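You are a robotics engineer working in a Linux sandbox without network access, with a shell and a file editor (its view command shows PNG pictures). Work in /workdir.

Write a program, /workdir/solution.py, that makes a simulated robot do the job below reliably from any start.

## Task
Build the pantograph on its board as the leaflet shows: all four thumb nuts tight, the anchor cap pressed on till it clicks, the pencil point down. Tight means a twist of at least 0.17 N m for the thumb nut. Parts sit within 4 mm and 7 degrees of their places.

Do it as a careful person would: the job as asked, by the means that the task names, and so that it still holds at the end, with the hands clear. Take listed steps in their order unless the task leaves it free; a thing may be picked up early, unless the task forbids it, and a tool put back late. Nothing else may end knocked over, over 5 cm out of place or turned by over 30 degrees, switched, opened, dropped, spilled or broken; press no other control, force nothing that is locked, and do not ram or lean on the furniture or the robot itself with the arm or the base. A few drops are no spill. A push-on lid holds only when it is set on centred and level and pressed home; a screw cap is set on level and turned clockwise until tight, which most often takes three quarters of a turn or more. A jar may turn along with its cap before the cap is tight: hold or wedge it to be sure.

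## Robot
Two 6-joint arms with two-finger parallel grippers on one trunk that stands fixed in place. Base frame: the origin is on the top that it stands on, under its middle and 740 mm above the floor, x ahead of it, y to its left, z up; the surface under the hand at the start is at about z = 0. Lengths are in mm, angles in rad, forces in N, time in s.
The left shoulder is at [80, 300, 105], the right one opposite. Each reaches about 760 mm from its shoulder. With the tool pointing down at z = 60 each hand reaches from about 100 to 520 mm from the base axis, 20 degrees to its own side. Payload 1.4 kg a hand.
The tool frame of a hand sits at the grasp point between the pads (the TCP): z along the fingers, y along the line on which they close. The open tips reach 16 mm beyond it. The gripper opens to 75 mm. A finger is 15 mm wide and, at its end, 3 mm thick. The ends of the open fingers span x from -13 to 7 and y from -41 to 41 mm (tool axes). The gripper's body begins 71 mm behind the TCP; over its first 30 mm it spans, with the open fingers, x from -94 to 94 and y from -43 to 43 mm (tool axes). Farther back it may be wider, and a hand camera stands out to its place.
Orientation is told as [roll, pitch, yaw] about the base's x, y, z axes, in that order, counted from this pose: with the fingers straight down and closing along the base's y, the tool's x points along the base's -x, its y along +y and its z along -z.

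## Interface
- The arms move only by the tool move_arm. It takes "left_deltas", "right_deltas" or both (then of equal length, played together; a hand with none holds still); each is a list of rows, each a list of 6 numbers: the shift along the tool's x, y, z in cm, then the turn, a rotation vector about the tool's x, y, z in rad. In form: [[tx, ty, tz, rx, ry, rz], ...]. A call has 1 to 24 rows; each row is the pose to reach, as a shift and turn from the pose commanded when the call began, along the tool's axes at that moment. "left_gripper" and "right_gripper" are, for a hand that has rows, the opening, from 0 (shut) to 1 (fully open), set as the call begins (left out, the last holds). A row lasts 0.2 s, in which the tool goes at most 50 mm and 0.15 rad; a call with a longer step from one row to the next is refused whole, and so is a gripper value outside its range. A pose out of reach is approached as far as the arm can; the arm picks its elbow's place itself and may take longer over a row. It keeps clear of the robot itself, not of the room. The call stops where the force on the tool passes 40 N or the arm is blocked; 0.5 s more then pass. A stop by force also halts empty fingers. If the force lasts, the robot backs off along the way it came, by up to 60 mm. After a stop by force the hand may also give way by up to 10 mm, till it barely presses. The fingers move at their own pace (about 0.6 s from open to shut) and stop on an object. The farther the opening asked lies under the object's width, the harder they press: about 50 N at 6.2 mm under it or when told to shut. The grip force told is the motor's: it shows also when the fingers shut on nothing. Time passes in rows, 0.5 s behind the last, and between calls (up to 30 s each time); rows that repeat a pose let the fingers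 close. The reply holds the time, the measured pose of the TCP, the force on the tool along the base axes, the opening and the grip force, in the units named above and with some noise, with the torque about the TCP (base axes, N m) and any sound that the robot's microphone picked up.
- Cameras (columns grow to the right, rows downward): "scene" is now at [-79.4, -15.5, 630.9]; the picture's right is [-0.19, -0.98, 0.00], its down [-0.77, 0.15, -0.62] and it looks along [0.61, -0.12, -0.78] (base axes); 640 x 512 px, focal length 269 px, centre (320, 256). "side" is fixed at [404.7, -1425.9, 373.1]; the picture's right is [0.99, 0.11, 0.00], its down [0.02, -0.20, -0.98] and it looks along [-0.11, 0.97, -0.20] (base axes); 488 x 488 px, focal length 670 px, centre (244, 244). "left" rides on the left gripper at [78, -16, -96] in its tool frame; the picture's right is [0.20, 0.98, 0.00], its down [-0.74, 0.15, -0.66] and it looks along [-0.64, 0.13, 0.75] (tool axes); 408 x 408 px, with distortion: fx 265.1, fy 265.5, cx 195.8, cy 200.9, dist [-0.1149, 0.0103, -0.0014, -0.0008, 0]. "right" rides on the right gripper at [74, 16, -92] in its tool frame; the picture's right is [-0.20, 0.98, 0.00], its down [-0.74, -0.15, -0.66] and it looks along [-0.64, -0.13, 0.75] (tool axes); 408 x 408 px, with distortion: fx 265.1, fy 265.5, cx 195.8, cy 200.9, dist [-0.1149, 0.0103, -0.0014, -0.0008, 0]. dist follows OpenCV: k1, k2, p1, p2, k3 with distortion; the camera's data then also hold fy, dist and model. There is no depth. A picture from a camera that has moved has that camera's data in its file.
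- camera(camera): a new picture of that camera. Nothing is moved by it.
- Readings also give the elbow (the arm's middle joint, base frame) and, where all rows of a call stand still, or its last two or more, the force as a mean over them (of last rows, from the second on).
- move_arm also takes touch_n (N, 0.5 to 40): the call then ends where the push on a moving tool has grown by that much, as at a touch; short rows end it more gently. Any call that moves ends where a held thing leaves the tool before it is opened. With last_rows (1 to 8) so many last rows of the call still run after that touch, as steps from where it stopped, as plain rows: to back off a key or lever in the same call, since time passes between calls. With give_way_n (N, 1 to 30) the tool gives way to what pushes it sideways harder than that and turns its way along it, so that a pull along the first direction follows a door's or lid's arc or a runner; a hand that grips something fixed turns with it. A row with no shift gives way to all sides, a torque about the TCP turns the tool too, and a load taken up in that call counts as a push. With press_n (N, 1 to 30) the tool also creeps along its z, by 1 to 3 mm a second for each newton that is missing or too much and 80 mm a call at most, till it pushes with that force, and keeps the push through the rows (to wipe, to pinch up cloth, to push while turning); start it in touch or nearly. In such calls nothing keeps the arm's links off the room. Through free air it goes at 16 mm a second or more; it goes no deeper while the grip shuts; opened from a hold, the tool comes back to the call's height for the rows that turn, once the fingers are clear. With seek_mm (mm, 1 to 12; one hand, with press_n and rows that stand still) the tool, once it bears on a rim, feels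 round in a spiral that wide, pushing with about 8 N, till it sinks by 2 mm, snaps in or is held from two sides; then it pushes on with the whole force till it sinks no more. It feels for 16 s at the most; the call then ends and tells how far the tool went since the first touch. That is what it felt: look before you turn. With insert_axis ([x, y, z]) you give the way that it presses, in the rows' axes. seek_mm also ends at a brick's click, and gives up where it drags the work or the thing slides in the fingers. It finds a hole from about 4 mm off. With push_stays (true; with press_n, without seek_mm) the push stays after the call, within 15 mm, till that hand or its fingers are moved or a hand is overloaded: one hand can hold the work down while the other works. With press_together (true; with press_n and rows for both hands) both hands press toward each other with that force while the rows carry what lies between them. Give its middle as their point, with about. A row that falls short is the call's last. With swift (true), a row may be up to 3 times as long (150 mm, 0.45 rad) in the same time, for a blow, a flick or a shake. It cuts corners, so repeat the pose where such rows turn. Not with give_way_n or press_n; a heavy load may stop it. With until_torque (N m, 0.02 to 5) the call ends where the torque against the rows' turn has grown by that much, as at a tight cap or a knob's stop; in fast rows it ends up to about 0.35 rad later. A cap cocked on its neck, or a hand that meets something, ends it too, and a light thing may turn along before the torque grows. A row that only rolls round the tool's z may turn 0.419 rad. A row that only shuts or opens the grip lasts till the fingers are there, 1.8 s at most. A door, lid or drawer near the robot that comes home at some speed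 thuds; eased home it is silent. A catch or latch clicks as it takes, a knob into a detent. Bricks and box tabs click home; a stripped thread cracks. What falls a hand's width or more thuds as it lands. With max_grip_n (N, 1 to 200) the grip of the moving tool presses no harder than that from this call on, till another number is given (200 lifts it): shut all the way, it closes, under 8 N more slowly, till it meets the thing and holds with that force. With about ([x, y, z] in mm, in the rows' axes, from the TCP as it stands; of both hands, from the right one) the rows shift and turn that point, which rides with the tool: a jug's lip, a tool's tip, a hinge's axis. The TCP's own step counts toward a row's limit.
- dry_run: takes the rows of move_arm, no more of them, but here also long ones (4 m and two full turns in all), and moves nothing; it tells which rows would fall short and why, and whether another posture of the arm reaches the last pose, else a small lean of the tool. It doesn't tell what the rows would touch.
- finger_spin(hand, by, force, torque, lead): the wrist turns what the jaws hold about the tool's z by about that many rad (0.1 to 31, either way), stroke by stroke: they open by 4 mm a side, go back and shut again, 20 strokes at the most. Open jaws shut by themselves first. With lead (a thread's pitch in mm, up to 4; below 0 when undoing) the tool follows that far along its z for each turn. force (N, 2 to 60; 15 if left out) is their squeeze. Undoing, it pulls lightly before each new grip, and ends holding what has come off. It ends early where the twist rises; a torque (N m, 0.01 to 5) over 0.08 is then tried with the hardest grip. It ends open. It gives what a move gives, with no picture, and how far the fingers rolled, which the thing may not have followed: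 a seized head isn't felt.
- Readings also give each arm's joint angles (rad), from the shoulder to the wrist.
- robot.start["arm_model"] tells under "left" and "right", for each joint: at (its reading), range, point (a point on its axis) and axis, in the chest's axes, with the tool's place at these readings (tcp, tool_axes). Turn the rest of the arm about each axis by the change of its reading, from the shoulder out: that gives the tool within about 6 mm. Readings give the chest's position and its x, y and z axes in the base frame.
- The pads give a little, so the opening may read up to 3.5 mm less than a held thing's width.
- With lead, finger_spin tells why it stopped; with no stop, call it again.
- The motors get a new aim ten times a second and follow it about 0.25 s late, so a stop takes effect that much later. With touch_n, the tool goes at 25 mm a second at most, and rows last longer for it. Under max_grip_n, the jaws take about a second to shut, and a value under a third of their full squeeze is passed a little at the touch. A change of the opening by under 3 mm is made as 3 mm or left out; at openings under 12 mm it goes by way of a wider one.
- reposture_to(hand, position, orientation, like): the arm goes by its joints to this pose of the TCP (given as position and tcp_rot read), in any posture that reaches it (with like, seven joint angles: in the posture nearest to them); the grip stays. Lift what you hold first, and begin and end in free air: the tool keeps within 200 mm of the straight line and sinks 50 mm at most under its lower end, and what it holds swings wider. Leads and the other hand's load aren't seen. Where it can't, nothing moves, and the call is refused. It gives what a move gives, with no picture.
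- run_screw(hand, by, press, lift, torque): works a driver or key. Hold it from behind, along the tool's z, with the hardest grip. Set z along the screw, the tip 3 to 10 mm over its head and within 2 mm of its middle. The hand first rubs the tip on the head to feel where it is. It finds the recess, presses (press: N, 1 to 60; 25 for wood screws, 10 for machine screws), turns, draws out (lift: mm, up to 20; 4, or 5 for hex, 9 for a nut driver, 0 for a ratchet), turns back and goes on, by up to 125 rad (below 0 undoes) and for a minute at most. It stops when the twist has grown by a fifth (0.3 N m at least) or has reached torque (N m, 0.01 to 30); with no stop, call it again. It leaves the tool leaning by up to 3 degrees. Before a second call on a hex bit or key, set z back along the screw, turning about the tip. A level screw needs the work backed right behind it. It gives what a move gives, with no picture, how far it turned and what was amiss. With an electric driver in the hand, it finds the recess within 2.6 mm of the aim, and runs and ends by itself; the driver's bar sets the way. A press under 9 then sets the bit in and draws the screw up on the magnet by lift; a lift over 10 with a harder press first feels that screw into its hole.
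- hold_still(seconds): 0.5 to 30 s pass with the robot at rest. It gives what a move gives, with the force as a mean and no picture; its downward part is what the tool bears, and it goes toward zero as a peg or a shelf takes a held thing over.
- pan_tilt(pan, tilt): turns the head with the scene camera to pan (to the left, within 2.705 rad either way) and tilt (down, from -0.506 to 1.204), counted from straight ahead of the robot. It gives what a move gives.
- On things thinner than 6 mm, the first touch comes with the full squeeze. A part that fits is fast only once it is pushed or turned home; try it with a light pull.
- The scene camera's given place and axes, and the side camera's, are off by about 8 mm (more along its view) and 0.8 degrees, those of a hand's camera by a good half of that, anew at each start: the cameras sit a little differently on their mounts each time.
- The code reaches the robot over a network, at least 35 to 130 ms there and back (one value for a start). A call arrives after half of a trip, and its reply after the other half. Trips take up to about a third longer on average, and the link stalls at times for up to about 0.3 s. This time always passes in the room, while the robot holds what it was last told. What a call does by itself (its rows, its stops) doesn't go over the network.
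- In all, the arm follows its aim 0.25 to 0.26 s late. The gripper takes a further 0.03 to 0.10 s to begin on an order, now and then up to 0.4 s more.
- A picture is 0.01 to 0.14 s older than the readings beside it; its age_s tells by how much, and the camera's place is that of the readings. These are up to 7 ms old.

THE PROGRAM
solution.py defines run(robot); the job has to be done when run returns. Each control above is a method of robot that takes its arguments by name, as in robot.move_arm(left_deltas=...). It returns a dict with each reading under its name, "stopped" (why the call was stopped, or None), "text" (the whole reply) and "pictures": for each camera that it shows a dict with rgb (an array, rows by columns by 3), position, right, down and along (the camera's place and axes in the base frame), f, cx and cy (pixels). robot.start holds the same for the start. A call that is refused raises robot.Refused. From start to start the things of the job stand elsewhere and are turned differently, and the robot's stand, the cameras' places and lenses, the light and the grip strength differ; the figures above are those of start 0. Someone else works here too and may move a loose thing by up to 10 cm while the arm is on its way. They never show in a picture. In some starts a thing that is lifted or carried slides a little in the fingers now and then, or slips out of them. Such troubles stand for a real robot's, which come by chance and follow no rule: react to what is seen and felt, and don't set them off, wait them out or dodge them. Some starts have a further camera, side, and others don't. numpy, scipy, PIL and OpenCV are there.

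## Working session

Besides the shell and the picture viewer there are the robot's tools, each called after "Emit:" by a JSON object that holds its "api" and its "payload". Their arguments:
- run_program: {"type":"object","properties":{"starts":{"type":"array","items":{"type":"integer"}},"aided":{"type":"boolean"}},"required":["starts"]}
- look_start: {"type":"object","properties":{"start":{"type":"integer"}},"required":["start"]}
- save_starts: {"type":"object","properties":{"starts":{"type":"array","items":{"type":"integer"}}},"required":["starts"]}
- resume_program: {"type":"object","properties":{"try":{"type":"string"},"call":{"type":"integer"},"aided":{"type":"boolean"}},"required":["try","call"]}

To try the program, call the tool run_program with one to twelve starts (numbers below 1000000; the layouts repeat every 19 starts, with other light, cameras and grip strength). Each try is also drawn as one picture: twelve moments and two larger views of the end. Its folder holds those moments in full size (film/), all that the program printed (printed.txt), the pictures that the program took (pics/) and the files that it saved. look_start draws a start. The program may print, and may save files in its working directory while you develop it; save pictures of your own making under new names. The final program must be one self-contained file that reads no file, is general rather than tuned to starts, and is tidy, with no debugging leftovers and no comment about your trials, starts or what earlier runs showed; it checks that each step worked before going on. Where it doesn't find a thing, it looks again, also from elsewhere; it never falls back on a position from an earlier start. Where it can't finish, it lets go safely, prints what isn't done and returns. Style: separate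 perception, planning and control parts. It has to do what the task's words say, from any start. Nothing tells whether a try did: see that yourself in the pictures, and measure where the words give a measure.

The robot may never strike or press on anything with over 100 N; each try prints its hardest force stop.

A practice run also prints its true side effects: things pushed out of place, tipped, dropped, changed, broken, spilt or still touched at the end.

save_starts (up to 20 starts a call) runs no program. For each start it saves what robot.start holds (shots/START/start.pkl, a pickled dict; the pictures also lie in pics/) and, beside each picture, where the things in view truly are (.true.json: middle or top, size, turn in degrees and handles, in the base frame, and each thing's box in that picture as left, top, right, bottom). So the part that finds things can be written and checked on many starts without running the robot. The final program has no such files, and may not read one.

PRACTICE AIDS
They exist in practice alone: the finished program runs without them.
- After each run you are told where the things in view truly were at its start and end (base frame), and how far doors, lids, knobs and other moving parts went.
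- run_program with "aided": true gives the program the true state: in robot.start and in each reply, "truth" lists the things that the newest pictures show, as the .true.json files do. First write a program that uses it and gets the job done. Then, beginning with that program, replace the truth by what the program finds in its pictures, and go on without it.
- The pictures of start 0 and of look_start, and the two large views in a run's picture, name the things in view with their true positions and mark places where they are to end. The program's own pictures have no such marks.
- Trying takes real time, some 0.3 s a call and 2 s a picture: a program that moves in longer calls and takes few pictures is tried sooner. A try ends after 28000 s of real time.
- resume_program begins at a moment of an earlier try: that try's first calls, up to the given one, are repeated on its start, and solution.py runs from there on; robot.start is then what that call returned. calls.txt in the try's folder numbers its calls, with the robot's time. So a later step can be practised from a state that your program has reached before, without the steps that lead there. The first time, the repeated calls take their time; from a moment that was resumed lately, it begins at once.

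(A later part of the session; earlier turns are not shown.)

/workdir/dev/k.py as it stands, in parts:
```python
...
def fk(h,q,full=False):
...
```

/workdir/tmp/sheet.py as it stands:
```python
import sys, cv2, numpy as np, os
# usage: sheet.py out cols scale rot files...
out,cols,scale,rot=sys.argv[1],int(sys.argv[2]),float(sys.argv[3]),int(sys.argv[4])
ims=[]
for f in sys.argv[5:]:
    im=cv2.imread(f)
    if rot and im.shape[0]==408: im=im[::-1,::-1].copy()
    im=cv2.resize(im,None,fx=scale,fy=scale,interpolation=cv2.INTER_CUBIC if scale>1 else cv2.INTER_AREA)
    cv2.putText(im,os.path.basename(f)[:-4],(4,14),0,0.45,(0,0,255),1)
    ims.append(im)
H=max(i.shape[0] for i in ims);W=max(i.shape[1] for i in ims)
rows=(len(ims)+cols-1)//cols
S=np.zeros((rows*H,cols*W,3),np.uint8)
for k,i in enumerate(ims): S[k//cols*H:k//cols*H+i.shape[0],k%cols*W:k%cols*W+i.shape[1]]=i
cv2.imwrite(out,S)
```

Emit:
{"api": "run_program", "payload": {"starts": [0], "aided": true}}

```text
start 0: the program ran to its end; ended at 35 s after 30 calls; force stops 0; side effects: none; picture: runs/010_start0/film.png
truly, at the start (base frame, mm): pantograph board middle [283.0, -66.0, 23.0], turned -91.0 degrees; pivot middle [316.0, -304.0, 34.0], turned -92.0 degrees; pivot middle [241.0, -516.0, 21.0], turned 125.0 degrees; pivot middle [430.0, -395.0, 21.0], turned 118.0 degrees; tracer pivot middle [310.0, -472.0, 34.0], turned -92.0 degrees; plain long bar middle [411.0, 268.0, 30.0], turned -93.0 degrees; socket bar middle [355.0, 271.0, 37.0], turned -93.0 degrees; short bar middle [299.0, 273.0, 30.0], turned -93.0 degrees; short bar middle [243.0, 276.0, 30.0], turned -93.0 degrees; thick pencil middle [383.0, -419.0, 44.0], turned -92.0 degrees; thumb nut middle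 [216.0, -283.0, 25.0], turned -111.0 degrees; thumb nut middle [436.0, -316.0, 7.0], turned 166.0 degrees; thumb nut middle [363.0, -542.0, 7.0], turned 155.0 degrees; thumb nut middle [391.0, -468.0, 25.0], turned -6.0 degrees; anchor cap middle [280.0, -427.0, 27.0], turned -166.0 degrees; bar board middle [327.0, 272.0, 13.0], turned -93.0 degrees
truly, at the end (base frame, mm): pantograph board middle [283.0, -66.0, 23.0], turned -91.0 degrees; pivot middle [316.0, -304.0, 34.0], turned -92.0 degrees; pivot middle [241.0, -516.0, 21.0], turned 125.0 degrees; pivot middle [430.0, -395.0, 21.0], turned 118.0 degrees; tracer pivot middle [310.0, -472.0, 34.0], turned -92.0 degrees; plain long bar middle [411.0, 268.0, 30.0], turned -93.0 degrees; socket bar middle [355.0, 271.0, 37.0], turned -93.0 degrees; short bar middle [299.0, 273.0, 30.0], turned -93.0 degrees; short bar middle [243.0, 276.0, 30.0], turned -93.0 degrees; thick pencil middle [383.0, -419.0, 44.0], turned -92.0 degrees; thumb nut middle [216.0, -283.0, 25.0], turned -111.0 degrees; thumb nut middle [436.0, -316.0, 7.0], turned 166.0 degrees; thumb nut middle [363.0, -542.0, 7.0], turned 155.0 degrees; thumb nut middle [391.0, -468.0, 25.0], turned -6.0 degrees; anchor cap middle [280.0, -427.0, 27.0], turned -166.0 degrees; bar board middle [327.0, 272.0, 13.0], turned -93.0 degrees
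  3.  30.6] dq [ -4.  -18.4 -18.4  15.8   7.1  -7. ] F [-1.2  0.9 -2.5] tau [-0.2, 0.74, 0.84, 0.13, -0.17, 0.07]
t: 29.0
left_position: [397.9, 292.8, 112.8]
left_tcp_rot: [-0.016, 0.009, 0.005]
left_contact_force: [0.1, 0.4, 0.5]
left_torque: [0.02, 0.03, -0.03]
left_gripper_width: 75.0
left_grasp_force: 0.1
left_joint angles: [0.01, 0.438, 0.0, 1.339, 1.374, 1.553, 0.016]
left_elbow: [192.3, 298.9, 343.9]
right_position: [168.7, -581.5, 17.3]
right_tcp_rot: [-0.007, -0.01, -1.189]
right_contact_force: [-0.4, 0.3, 2.1]
right_torque: [-0.08, -0.03, 0.08]
right_gripper_width: 0.0
right_grasp_force: 34.3
right_joint angles: [-1.197, 0.346, 0.0, 1.852, 0.932, 1.578, -0.009]
right_elbow: [100.0, -402.1, 353.2]
right joints allow a turn about the tool's z of: [2.094, -2.094]
chest position: [0.0, 0.0, 104.9]
chest axes: [[1.0, 0.0, 0.0], [0.0, 1.0, -0.0001], [0.0, 0.0001, 1.0]]
head pan, tilt: [-0.19, 0.899]
stopped in row 9 (right hand): the force on the tool changed by as much as was asked; the commanded pose now lies on the row's line, as far along as the tool got
right hand would fall short: row 3 (row 3: joint 4 at its end (1 is at the shoulder); short by 431.0 mm and 0.0 rad; no clear posture reaches the last pose from here)
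[167.4, -576.3, 35.0] [-0.007, 0.028, -1.189] [ 168.7 -579.6   40. ]
31.6 [ -4.  -17.9  -2.9  -5.1   7.2  -7. ]
32.4 [ -3.9 -16.4  -4.5  -3.    7.2  -7.1]
33.2 [ -4.7 -18.9 -20.2  36.2   7.   -6.3]
t: 35.3
left_position: [397.8, 292.8, 112.8]
left_tcp_rot: [-0.016, 0.009, 0.005]
left_contact_force: [-0.7, 0.7, -0.6]
left_mean force: [0.03, 0.13, -0.15]
left_torque: [-0.03, -0.02, -0.04]
left_gripper_width: 75.0
left_grasp_force: 0.0
left_joint angles: [0.01, 0.438, 0.0, 1.339, 1.374, 1.553, 0.016]
left_elbow: [192.3, 298.9, 343.9]
right_position: [167.6, -577.5, 60.6]
right_tcp_rot: [-0.007, 0.019, -1.188]
right_contact_force: [-0.7, 0.3, -2.3]
right_mean force: [-0.04, 0.57, -2.38]
right_torque: [-0.03, -0.01, 0.03]
right_gripper_width: 0.0
right_grasp_force: 34.4
right_joint angles: [-1.196, 0.311, 0.0, 1.726, 1.126, 1.578, -0.007]
right_elbow: [97.0, -394.0, 355.9]
chest position: [0.0, 0.0, 104.9]
chest axes: [[1.0, 0.0, 0.0], [0.0, 1.0, 0.0], [0.0, 0.0, 1.0]]
head pan, tilt: [-0.19, 0.899]
fingers rolled: 0.0
strokes: 0
stopped: the jaws are shut, and hold nothing
right hand would fall short: row 3 (row 3: joint 4 at its end (1 is at the shoulder); short by 458.0 mm and 0.0 rad; no clear posture reaches the last pose from here)
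```

```bash
cd /workdir; grep -v -E "^(left_|chest|head|right_(joint|elbow|grasp|gripper|torque))" runs/010_start0/printed.txt | head -45
```

```text
{'stopped': None, 'text': 'right hand would fall short: row 3 (row 3: joint 4 at its end (1 is at the shoulder); short by 471.0 mm and 0.0 rad; no clear posture reaches the last pose from here)', 'right hand would fall short': 'row 3 (row 3: joint 4 at its end (1 is at the shoulder); short by 471.0 mm and 0.0 rad; no clear posture reaches the last pose from here)', 'truth': [{'name': 'pantograph board', 'centre': [283.0, -66.0, 23.0], 'size': [330.0, 210.0, 46.0], 'yaw': -91.0, 'tilt': 0, 'foot_top_z': [0.0, 46.0]}, {'name': 'pivot', 'centre': [316.0, -304.0, 34.0], 'size': [16.0, 18.0, 42.0], 'yaw': -92.0, 'tilt': 0, 'foot_top_z': [13.0, 55.0]}, {'name': 'pivot', 'centre': [241.0, -516.0, 21.0], 'size': [16.0, 18.0, 42.0], 'yaw': 125.0, 'tilt': 0, 'foot_top_z': [0.0, 42.0]}, {'name': 'pivot', 'centre': [430.0, -395.0, 21.0], 'size': [16.0, 18.0, 42.0], 'yaw': 118.0, 'tilt': 0, 'foot_top_z': [0.0, 42.0]}, {'name': 'tracer pivot', 'centre': [310.0, -472.0, 34.0], 'size': [16.0, 18.0, 42.0], 'yaw': -92.0, 'tilt': 0, 'foot_top_z': [13.0, 55.0]}, {'name': 'plain long bar', 'centre': [411.0, 268.0, 30.0], 'size': [212.0, 22.0, 8.0], 'yaw': -93.0, 'tilt': 0, 'foot_top_z': [26.0, 34.0]}, {'name': 'socket bar', 'centre': [355.0, 271.0, 37.0], 'size': [212.0, 22.0, 22.0], 'yaw': -93.0, 'tilt': 0, 'foot_top_z': [26.0, 48.0]}, {'name': 'short bar', 'centre': [299.0, 273.0, 30.0], 'size': [117.0, 22.0, 8.0], 'yaw': -93.0, 'tilt': 0, 'foot_top_z': [26.0, 34.0]}, {'name': 'short bar', 'centre': [243.0, 276.0, 30.0], 'size': [117.0, 22.0, 8.0], 'yaw': -93.0, 'tilt': 0, 'foot_top_z': [26.0, 34.0]}, {'name': 'thick pencil', 'centre': [383.0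, -419.0, 44.0], 'size': [11.0, 11.0, 80.0], 'yaw': -92.0, 'tilt': 1, 'foot_top_z': [4.0, 84.0]}, {'name': 'thumb nut', 'centre': [216.0, -283.0, 25.0], 'size': [25.0, 25.0, 14.0], 'yaw': -111.0, 'tilt': 0, 'foot_top_z': [18.0, 32.0]}, {'name': 'thumb nut', 'centre': [436.0, -316.0, 7.0], 'size': [25.0, 25.0, 14.0], 'yaw': 166.0, 'tilt': 0, 'foot_top_z': [0.0, 14.0]}, {'name': 'thumb nut', 'centre': [363.0, -542.0, 7.0], 'size': [25.0, 25.0, 14.0], 'yaw': 155.0, 'tilt': 180, 'foot_top_z': [0.0, 14.0]}, {'name': 'thumb nut', 'centre': [391.0, -468.0, 25.0], 'size': [25.0, 25.0, 14.0], 'yaw': -6.0, 'tilt': 0, 'foot_top_z': [18.0, 32.0]}, {'name': 'anchor cap', 'centre': [280.0, -427.0, 27.0], 'size': [18.0, 18.0, 18.0], 'yaw': -166.0, 'tilt': 0, 'foot_top_z': [18.0, 36.0]}, {'name': 'bar board', 'centre': [327.0, 272.0, 13.0], 'size': [240.0, 220.0, 26.0], 'yaw': -93.0, 'tilt': 0, 'foot_top_z': [0.0, 26.0]}], 'pictures': {}}
t: 1.3
right_position: [163.6, -574.6, 46.2]
right_tcp_rot: [-0.004, 0.053, -1.113]
right_contact_force: [2.6, -4.1, 0.5]
after repost [ -6.7 -28.   11.1 -35.6   8.2 -80.2] 1.3
[ -6.8 -26.   11.  -12.9   9.3 -10.2]
30 [-0.4  0.3 32. ] dq [ -5.5  -4.1  12.2 -17.1   9.1  -9.5] F [ 0.7 -2.   1.1] tau [0.06, -0.4, -0.83, -0.39, -0.04, 0.09]
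20 [ 0.2 -1.5 26.1] dq [ -5.2   7.8  16.1 -18.8   9.   -9.8] F [ 0.  -0.8  1.8] tau [-0.06, -0.48, -0.51, -0.02, -0.1, 0.04]
15 [ 0.7 -2.7 23.4] dq [ -5.   16.7  15.7 -16.3   8.9  -8. ] F [ 1.1 -0.6  2.5] tau [0.23, -0.74, -0.76, -0.09, 0.1, -0.04]
10 [ 0.5 -3.1 18.6] dq [ -4.   18.3  14.7 -15.    8.8  -9. ] F [0.6 0.6 2.5] tau [0.29, -0.62, -0.31, 0.24, 0.08, 0.02]
5 [ 0.5 -3.4 16.8] dq [ -3.7  22.6  22.7 -27.2   8.8  -9.3] F [ 0.8 -1.   6.3] tau [0.2, -1.87, -1.6, -0.02, 0.01, 0.07]
0 [ 0.5 -3.4 16.6] dq [ -2.7  30.4  32.6 -45.    6.8 -10.3] F [ 1.2 -2.2  9.9] tau [0.15, -2.99, -2.72, -0.17, -0.0, 0.04]
-5 [ 0.5 -3.4 16.3] dq [ -2.7  38.5  41.9 -62.3   6.8 -10.3] F [ 1.5 -3.4 13.2] tau [0.1, -4.05, -3.78, -0.35, -0.03, 0.05]
-10 [ 0.7 -3.3 16.2] dq [ -3.3  47.2  51.2 -80.3   6.8  -9.7] F [ 1.  -1.9 16.2] tau [0.12, -4.74, -3.82, 0.17, -0.0, 0.04]
-15 [ 0.6 -3.4 15.9] dq [ -3.   55.6  60.1 -97.6   6.8 -10. ] F [ 0.1 -1.4 19.7] tau [-0.07, -5.69, -4.25, 0.47, -0.11, 0.08]
-20 [ 0.4 -3.6 15.5] dq [  -2.2   65.    67.5 -113.4    6.8  -10.8] F [ 2.  -2.4 23. ] tau [0.38, -6.75, -5.42, 0.23, 0.07, 0.05]
-25 [ 0.1 -2.9 14.8] dq [  -2.1   78.1   68.6 -125.7    6.8  -10.9] F [ 2.  -1.2 25.4] tau [0.51, -7.34, -5.54, 0.55, 0.18, 0.03]
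-30 [-0.5 -1.9 13.9] dq [  -1.6   87.3   73.5 -143.6    6.8  -11.4] F [ 0.3 -1.4 26.5] tau [-0.06, -7.59, -5.57, 0.72, -0.06, 0.03]
-20 [ 0.4 -3.5 15.6] dq [  -2.2   69.    63.  -109.     6.8   -9.8] F [ 1.3 -1.7 22.4] tau [0.23, -6.51, -5.03, 0.39, 0.05, 0.03]
-10 [ 0.5 -3.3 16.1] dq [ -2.7  51.8  45.3 -74.    6.8  -9.3] F [-0.3  0.  16.6] tau [-0.03, -4.77, -3.27, 0.59, -0.1, 0.07]
0 [ 0.6 -3.2 16.6] dq [ -3.   35.4  26.5 -38.9   6.8  -9. ] F [ 1.  -0.4 11.5] tau [0.29, -3.4, -2.56, 0.19, 0.12, 0.02]
10 [ 0.6 -3.1 17.4] dq [-3.  19.2  9.  -7.1  6.8 -8. ] F [-0.9  2.7  4.4] tau [0.07, -1.06, 0.04, 0.8, 0.01, 0.02]
20 [-0.8  0.3 18.1] dq [ -3.    5.8 -14.8  16.1   6.9  -9. ] F [-0.8  3.5 -0.9] tau [0.2, 0.48, 1.29, 0.74, 0.07, 0.02]
30 [-1.1  1.4 24.6] dq [ -3.3  -7.3 -14.2  14.5   7.1  -7.7] F [-0.6  2.6 -1.6] tau [0.16, 0.61, 1.12, 0.51, 0.03, 0.03]
40 [-1.5  3.  30.6] dq [ -4.  -18.4 -18.4  15.8   7.1  -7. ] F [-1.2  0.9 -2.5] tau [-0.2, 0.74, 0.84, 0.13, -0.17, 0.07]
t: 29.0
right_position: [168.7, -581.5, 17.3]
right_tcp_rot: [-0.007, -0.01, -1.189]
right_contact_force: [-0.4, 0.3, 2.1]
right joints allow a turn about the tool's z of: [2.094, -2.094]
stopped in row 9 (right hand): the force on the tool changed by as much as was asked; the commanded pose now lies on the row's line, as far along as the tool got
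right hand would fall short: row 3 (row 3: joint 4 at its end (1 is at the shoulder); short by 431.0 mm and 0.0 rad; no clear posture reaches the last pose from here)
[167.4, -576.3, 35.0] [-0.007, 0.028, -1.189] [ 168.7 -579.6   40. ]
31.6 [ -4.  -17.9  -2.9  -5.1   7.2  -7. ]
32.4 [ -3.9 -16.4  -4.5  -3.    7.2  -7.1]
33.2 [ -4.7 -18.9 -20.2  36.2   7.   -6.3]
t: 35.3
right_position: [167.6, -577.5, 60.6]
right_tcp_rot: [-0.007, 0.019, -1.188]
right_contact_force: [-0.7, 0.3, -2.3]
right_mean force: [-0.04, 0.57, -2.38]
fingers rolled: 0.0
strokes: 0
stopped: the jaws are shut, and hold nothing
```

```bash
cd /workdir
ls runs/004_start3/pics | grep png | tr '\n' ' ' | cut -c1-1500; ls runs/003_start3/pics runs/002_start3/pics runs/005_start0/pics| grep png | tr '\n' ' '; python tmp/sheet.py tmp/s.png 4 1 1 $(ls runs/004_start3/pics/*right.png | head -12)
```

```text
000_left.png 000_right.png 000_scene.png 000_side.png 003_left.png 005_left.png 008_left.png 010_left.png 014_left.png 017_left.png 019_left.png 021_left.png 024_left.png 026_left.png 028_left.png 031_left.png 033_left.png 035_left.png 037_left.png 040_left.png 042_left.png 045_left.png 047_left.png 050_left.png 052_left.png 055_left.png 057_left.png 060_left.png 062_left.png 064_left.png 067_left.png 069_left.png 072_left.png 074_left.png 076_left.png 079_left.png 081_left.png 083_left.png 086_left.png 088_left.png 091_left.png 093_left.png 095_left.png 098_left.png 100_left.png 102_left.png 104_left.png 107_left.png 109_left.png 111_left.png 113_left.png 116_left.png 118_left.png 120_left.png 124_right.png 126_right.png 128_right.png 131_right.png 133_right.png 135_right.png 137_right.png 140_right.png 142_right.png 144_right.png 146_right.png 149_right.png 151_right.png 153_right.png 155_right.png 158_right.png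 160_right.png 162_right.png 164_right.png 166_right.png 169_right.png 
000_left.png 000_right.png 000_scene.png 000_side.png 003_left.png 005_left.png 007_left.png 010_left.png 012_left.png 014_left.png 016_left.png 018_left.png 021_left.png 000_left.png 000_right.png 000_scene.png 000_side.png 003_left.png 005_left.png 008_left.png 010_left.png 012_left.png 014_left.png 017_left.png 020_left.png 023_left.png 025_left.png 027_left.png 000_left.png 000_right.png 000_scene.png 000_side.png 085_right.png 087_right.png 089_right.png 091_right.png 094_right.png 096_right.png 098_right.png 100_right.png 102_right.png 105_right.png 107_right.png 109_right.png 111_right.png 
```

View /workdir/tmp/s.png

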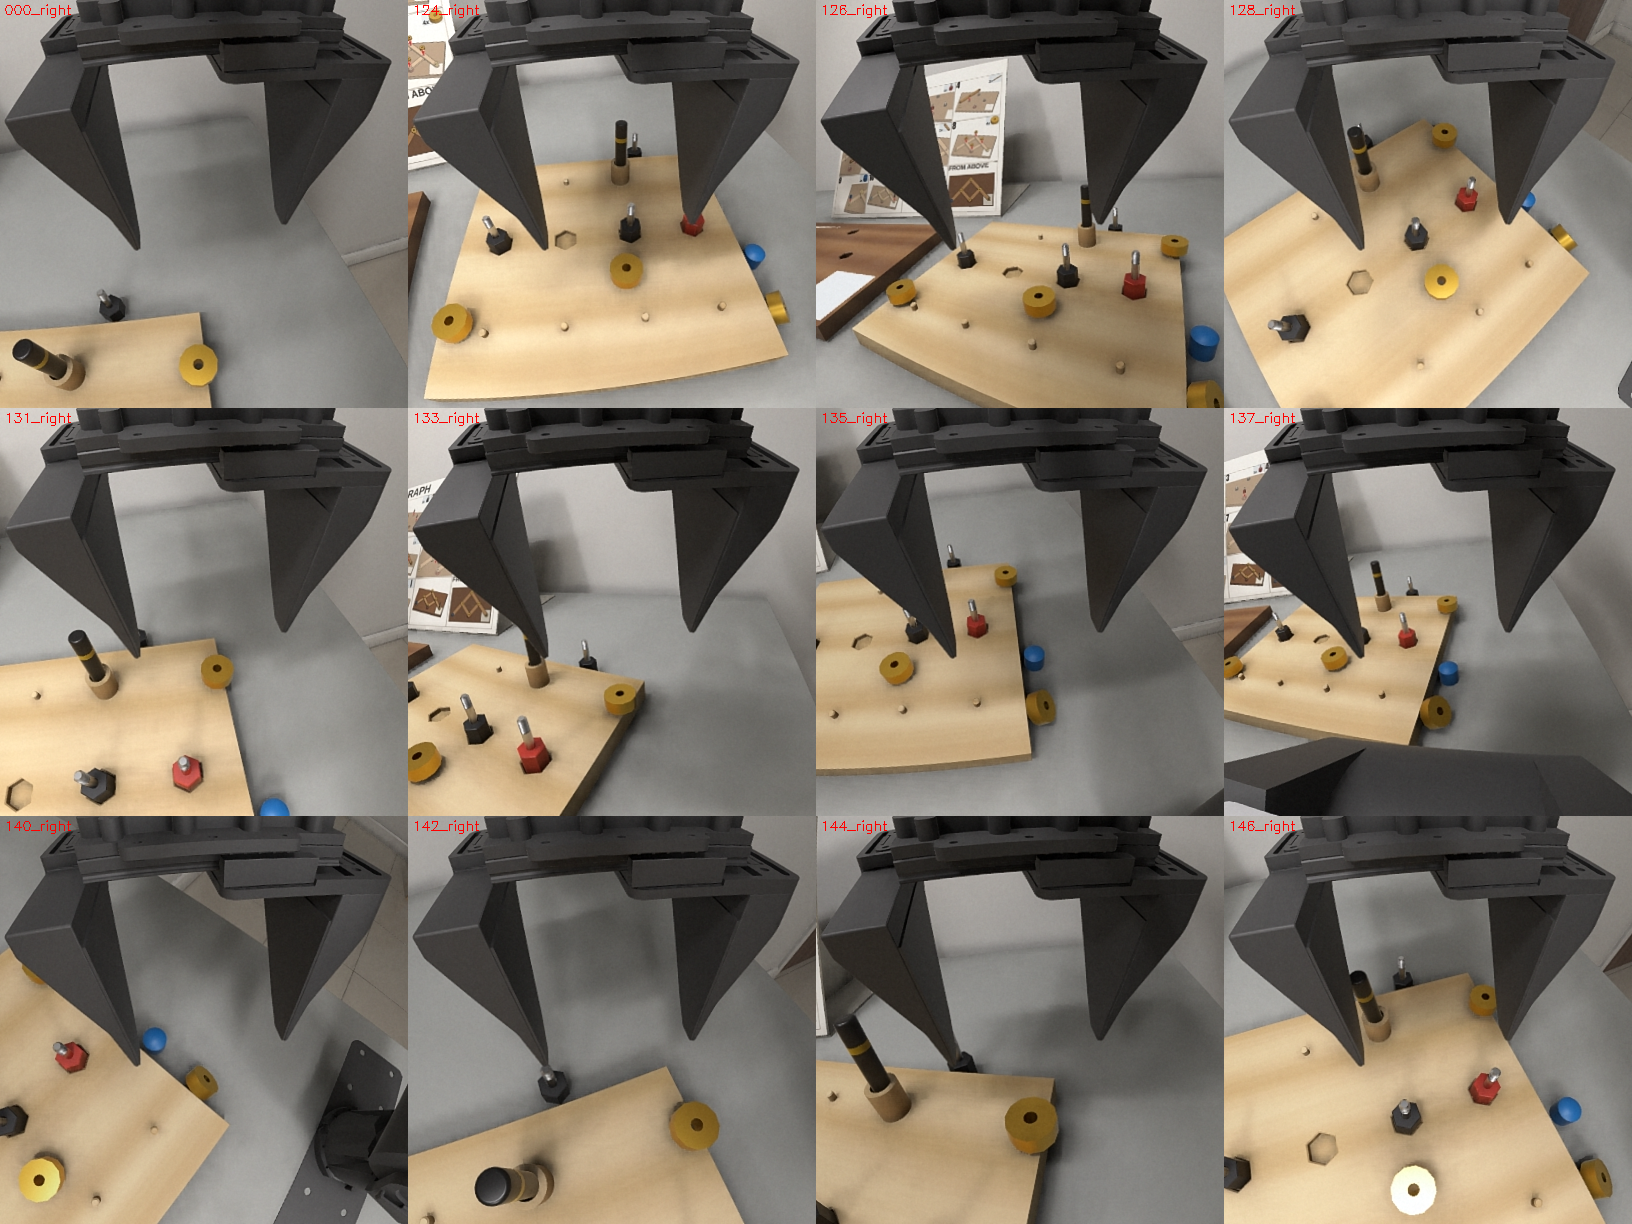

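```bash
cd /workdir; P=runs/005_start0/pics; python - <<'EOF'
import cv2,numpy as np
ims=[]
for n in ['085','089','100']:
    im=cv2.imread(f'runs/005_start0/pics/{n}_right.png')[::-1,::-1][:290]
    im=(255*(im/255.)**.6).astype(np.uint8)
    im=cv2.resize(im,None,fx=2,fy=2,interpolation=cv2.INTER_CUBIC)
    for x in range(0,408,50): cv2.line(im,(2*x,570),(2*x,580),(0,0,255));cv2.putText(im,str(x),(2*x,568),0,.4,(0,0,255))
    for y in range(0,290,50): cv2.line(im,(0,2*y),(10,2*y),(0,0,255));cv2.putText(im,str(y),(10,2*y+4),0,.4,(0,0,255))
    ims.append(im)
im=cv2.imread('shots/2/pics/000_left.png')[::-1,::-1][:290];im=(255*(im/255.)**.6).astype(np.uint8);ims.append(cv2.resize(im,None,fx=2,fy=2,interpolation=cv2.INTER_CUBIC))
cv2.imwrite('tmp/s.png',np.vstack([np.hstack(ims[:2]),np.hstack(ims[2:])]))
EOF
```

```text
(no output)
```

View /workdir/tmp/s.png

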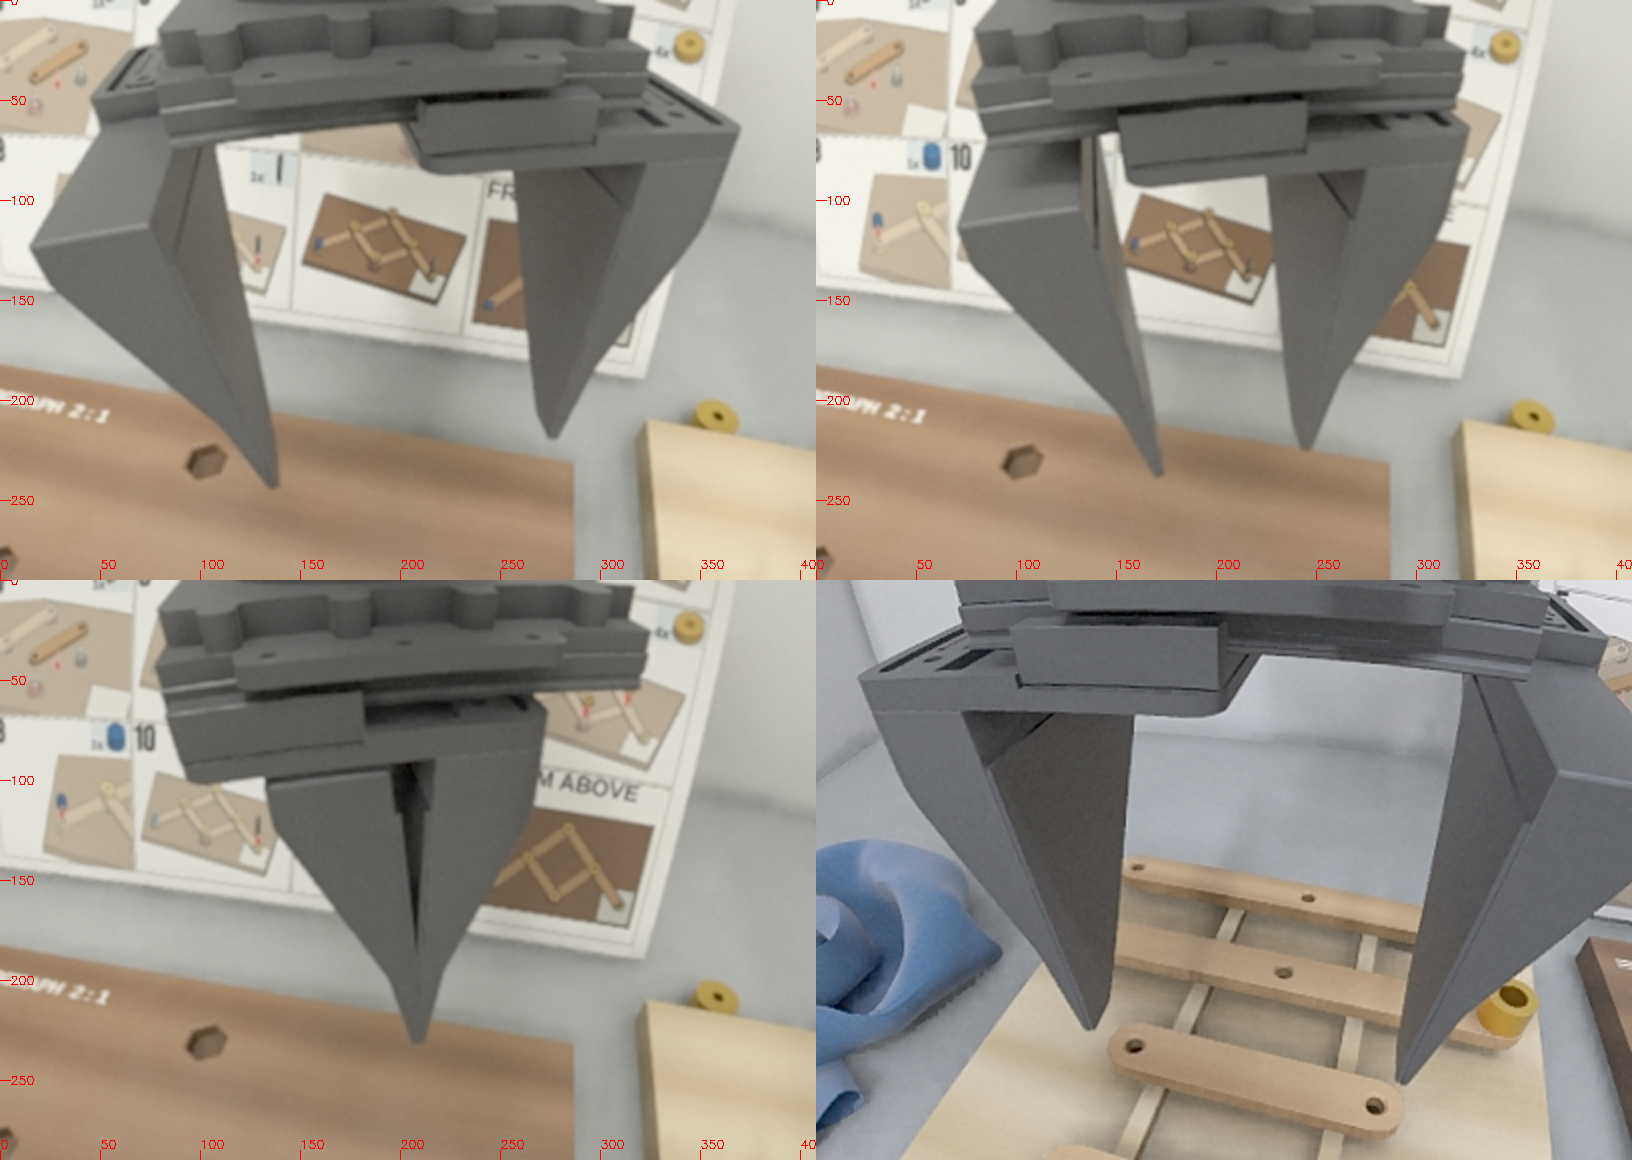

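```bash
cd /workdir; mkdir -p src exp; cat > src/a_geometry.py <<'EOF'
"""Builds the pantograph of the leaflet with two soft-jointed arms and their hand cameras.

Lengths are in mm and angles in rad. A pose is a 4x4 matrix; a twist is a shift and a rotation vector.
"""
import itertools

import cv2
import numpy as np
from scipy.spatial import ConvexHull
from scipy.spatial.transform import Rotation

# ======================================================================================================
# Geometry
# ======================================================================================================

X, Y, Z = np.eye(3)
MRAD = 1e-3
DEG = np.pi / 180


def shift(x=0.0, y=0.0, z=0.0):
    pose = np.eye(4)
    pose[:3, 3] = x, y, z
    return pose


def turn(vector):
    pose = np.eye(4)
    pose[:3, :3] = cv2.Rodrigues(np.array(vector, float))[0]
    return pose


def pose_of(twist):
    return shift(*twist[:3]) @ turn(twist[3:])


def twist_of(pose):
    return np.r_[pose[:3, 3], Rotation.from_matrix(pose[:3, :3]).as_rotvec()]


def inverse(pose):
    back = np.eye(4)
    back[:3, :3] = pose[:3, :3].T
    back[:3, 3] = -pose[:3, 3] @ pose[:3, :3]
    return back


def carry(pose, points):
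    return np.asarray(points, float) @ pose[:3, :3].T + pose[:3, 3]


def place_of(pose):
    return pose[:3, 3].copy()


def yaw_of(pose):
    return np.arctan2(pose[1, 0], pose[0, 0])


def adjoint(pose):
    """Takes a twist from the pose's own axes to those that the pose is given in."""
    rotation = pose[:3, :3]
    return np.block([[rotation, np.cross(pose[:3, 3], rotation.T).T], [np.zeros((3, 3)), rotation]])


def unit(vectors):
    return vectors / (np.linalg.norm(vectors, axis=-1, keepdims=True) + 1e-12)


def wrap(angle, period=2 * np.pi):
    return (angle + period / 2) % period - period / 2


def angle_between(a, b):
    return np.arccos(np.clip(unit(a) @ unit(b), -1, 1))


def spread(*sigmas):
    return np.diag(np.square(np.array(sigmas, float)))


# ======================================================================================================
# Kinematics. Joints: base, shoulder, elbow, wrist pitch, wrist side, roll; at zero the upper arm is
# upright and the tool points down.
# ======================================================================================================

HANDS = ('left', 'right')
SIDE = {'left': 1, 'right': -1}
DOWN = np.diag([-1.0, 1.0, -1.0, 1.0])
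JOINT_AXES = (Z, Y, Y, Y, X, Z)
LINKS = ((20, 0, 0), (0, 0, 264.05), (245, 0, 59.95), (0, 0, -73.95), (0, 0, 0), (-44, 0, -166.3))
JOINT_LOW = np.array([-2.5, -1.5, -1.536, -3.1, -1.53, -2.094])
JOINT_HIGH = np.array([2.5, 2.05, 1.483, -0.035, 1.53, 2.094])


def arm_base(hand):
    return np.array([60.0, 300.0 * SIDE[hand], 105.0])


def forward(hand, joints):
    """The tool's pose, and each joint's axis as a twist in the base frame (6x6)."""
    pose, screws = shift(*arm_base(hand)), []
    for angle, axis, link in zip(joints, JOINT_AXES, LINKS):
        direction = pose[:3, :3] @ axis
        x, y, z = pose[:3, 3]
        a, b, c = direction
        screws.append((y * c - z * b, z * a - x * c, x * b - y * a, a, b, c))
        pose = pose @ turn(axis * angle) @ shift(*link)
    return pose @ DOWN, np.array(screws).T


def joints_for(hand, tool):
    """The joint angles for a pose of the tool; None if it lies beyond the stretched arm."""
    flange = tool @ DOWN
    wrist = carry(flange, -np.array(LINKS[5])) - arm_base(hand)
    base = np.arctan2(wrist[1], wrist[0])
    rest = turn(-base * Z) @ flange
    pitch = np.arctan2(rest[0, 2], rest[2, 2])
    out = np.hypot(*wrist[:2]) - LINKS[0][0] - LINKS[3][2] * np.sin(pitch)
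    up = wrist[2] - LINKS[3][2] * np.cos(pitch)
    upper, fore, span = LINKS[1][2], np.linalg.norm(LINKS[2]), np.hypot(out, up)
    if not 60 < span < upper + fore - 3:
        return None
    shoulder = np.arctan2(out, up) - np.arccos((upper ** 2 + span ** 2 - fore ** 2) / (2 * upper * span))
    forearm = (np.arctan2(out - upper * np.sin(shoulder), up - upper * np.cos(shoulder))
               - np.arctan2(LINKS[2][0], LINKS[2][2]))
    return np.array([base, shoulder, forearm - shoulder, pitch - forearm,
                     -np.arcsin(np.clip(rest[1, 2], -1, 1)), np.arctan2(rest[1, 0], rest[1, 1])])


def joint_margin(joints):
    return -1.0 if joints is None else min((joints - JOINT_LOW).min(), (JOINT_HIGH - joints).min())


def read_pose(reply, hand):
    pose = shift(*reply[hand + '_position'])
    pose[:3, :3] = Rotation.from_euler('xyz', reply[hand + '_tcp_rot']).as_matrix()
    return pose @ DOWN
EOF
cat > exp/calib_data.py <<'EOF'
import sys,pickle
sys.path.insert(0,'/workdir/src')
from a_geometry import *
LOG=[]
def strip(o): return {k:v for k,v in o.items() if k not in('pictures','text')}
class A:
    def __init__(s,robot,h):
        s.r=robot;s.h=h;s.q=joints_for(h,read_pose(robot.start,h))
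    def go(s,q,grip=None):
        T0=forward(s.h,s.q)[0];T1=forward(s.h,q)[0];d=twist_of(inverse(T0)@T1)
        n=int(max(np.linalg.norm(d[:3])/35,np.linalg.norm(d[3:])/.11,np.abs(q-s.q).max()/.11))+1
        if n>21: s.go((q+s.q)/2,grip);return s.go(q,grip)
        rows=[list(twist_of(inverse(T0)@forward(s.h,s.q+(q-s.q)*k/n)[0])*[.1,.1,.1,1,1,1]) for k in range(1,n+1)]
        a={s.h+'_deltas':rows+rows[-1:]*3}
        if grip is not None:a[s.h+'_gripper']=grip
        o=s.r.move_arm(**a);s.q=q;LOG.append(('move',s.h,q,strip(o)))
        if o['stopped'] or 'out of reach' in o['text']: print(o['text'][-200:])
    def pic(s):
        o=s.r.camera(camera=s.h);LOG.append(('pic',s.h,o['pictures'][s.h],strip(o)))
def run(robot):
    tr={t['name']:t for t in robot.start['truth']};rng=np.random.default_rng(int(robot.start['left_position'][0]*10))
    B=np.array(tr['pantograph board']['centre'][:2]);pb=np.array(tr['thick pencil']['centre'][:2])+[-60,15];bb=np.array(tr['bar board']['centre'][:2])
    As={h:A(robot,h) for h in HANDS}
    def park(h):
        a=As[h];q=a.q.copy();q[1:]=[-.25,.1,-.25,0,0];a.go(q);q=q.copy();q[0]=1.35*SIDE[h];a.go(q)
    for h in HANDS: park(h)
    for pan,tilt in [(0,1.1),(-.6,1.1),(.6,1.1)]:
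        robot.pan_tilt(pan=pan,tilt=tilt);o=robot.camera(camera='scene');LOG.append(('scene','scene',o['pictures']['scene'],strip(o)))
    for h in HANDS:
        a=As[h]
        for c,half,zs,n in [(bb if h=='left' else pb,(90,120),(85,150) if h=='left' else (125,170),12),(B,(80,140),(85,140),18)]:
            q=a.q.copy();q[0]=np.arctan2(*(c-arm_base(h)[:2])[::-1]);q[1:]=[-.1,0,-.2,0,0];a.go(q)
            k=0
            for _ in range(3000):
                p=np.r_[c+rng.uniform(-1,1,2)*half,rng.uniform(*zs)];d=p-arm_base(h);az=np.arctan2(d[1],d[0])
                wide=k%3==2
                T=shift(*p)@turn(az*Z)@turn(np.array([rng.uniform(-1,1),rng.uniform(-1,1),0])*(.45 if wide else .2))@turn(Z*rng.uniform(-1.9,1.9))@DOWN
                if wide: T=shift(0,0,25)@T
                q=joints_for(h,T)
                if joint_margin(q)<.04 or np.hypot(*d[:2])<190: continue
                low=min(carry(forward(h,a.q+(q-a.q)*t)[0],[[0,40,16],[0,-40,16],[100,0,-70],[-94,0,-71]])[:,2].min() for t in np.linspace(0,1,8))
                if low<zs[0]-20: continue
                a.go(q,[1,1,.5,0,.25,.75][k%6]);a.pic();k+=1
                if k==n:break
        park(h)
    pickle.dump(({k:v for k,v in robot.start.items()},LOG),open('log.pkl','wb'))
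EOF
cp exp/calib_data.py solution.py; python -c "
import sys;sys.path[:0]=['src','dev']
from a_geometry import *
import k
q=np.array([.3,.4,.1,-.6,.2,.7]);T,S=forward('left',q);p,R=k.fk('left',q);print(abs(T[:3,3]-p).max(),abs(T[:3,:3]-R).max(),joints_for('left',T)-q)
"
```

```text
0.0 0.0 [-5.55111512e-17 -1.11022302e-16  8.32667268e-17  0.00000000e+00
  0.00000000e+00  0.00000000e+00]
```

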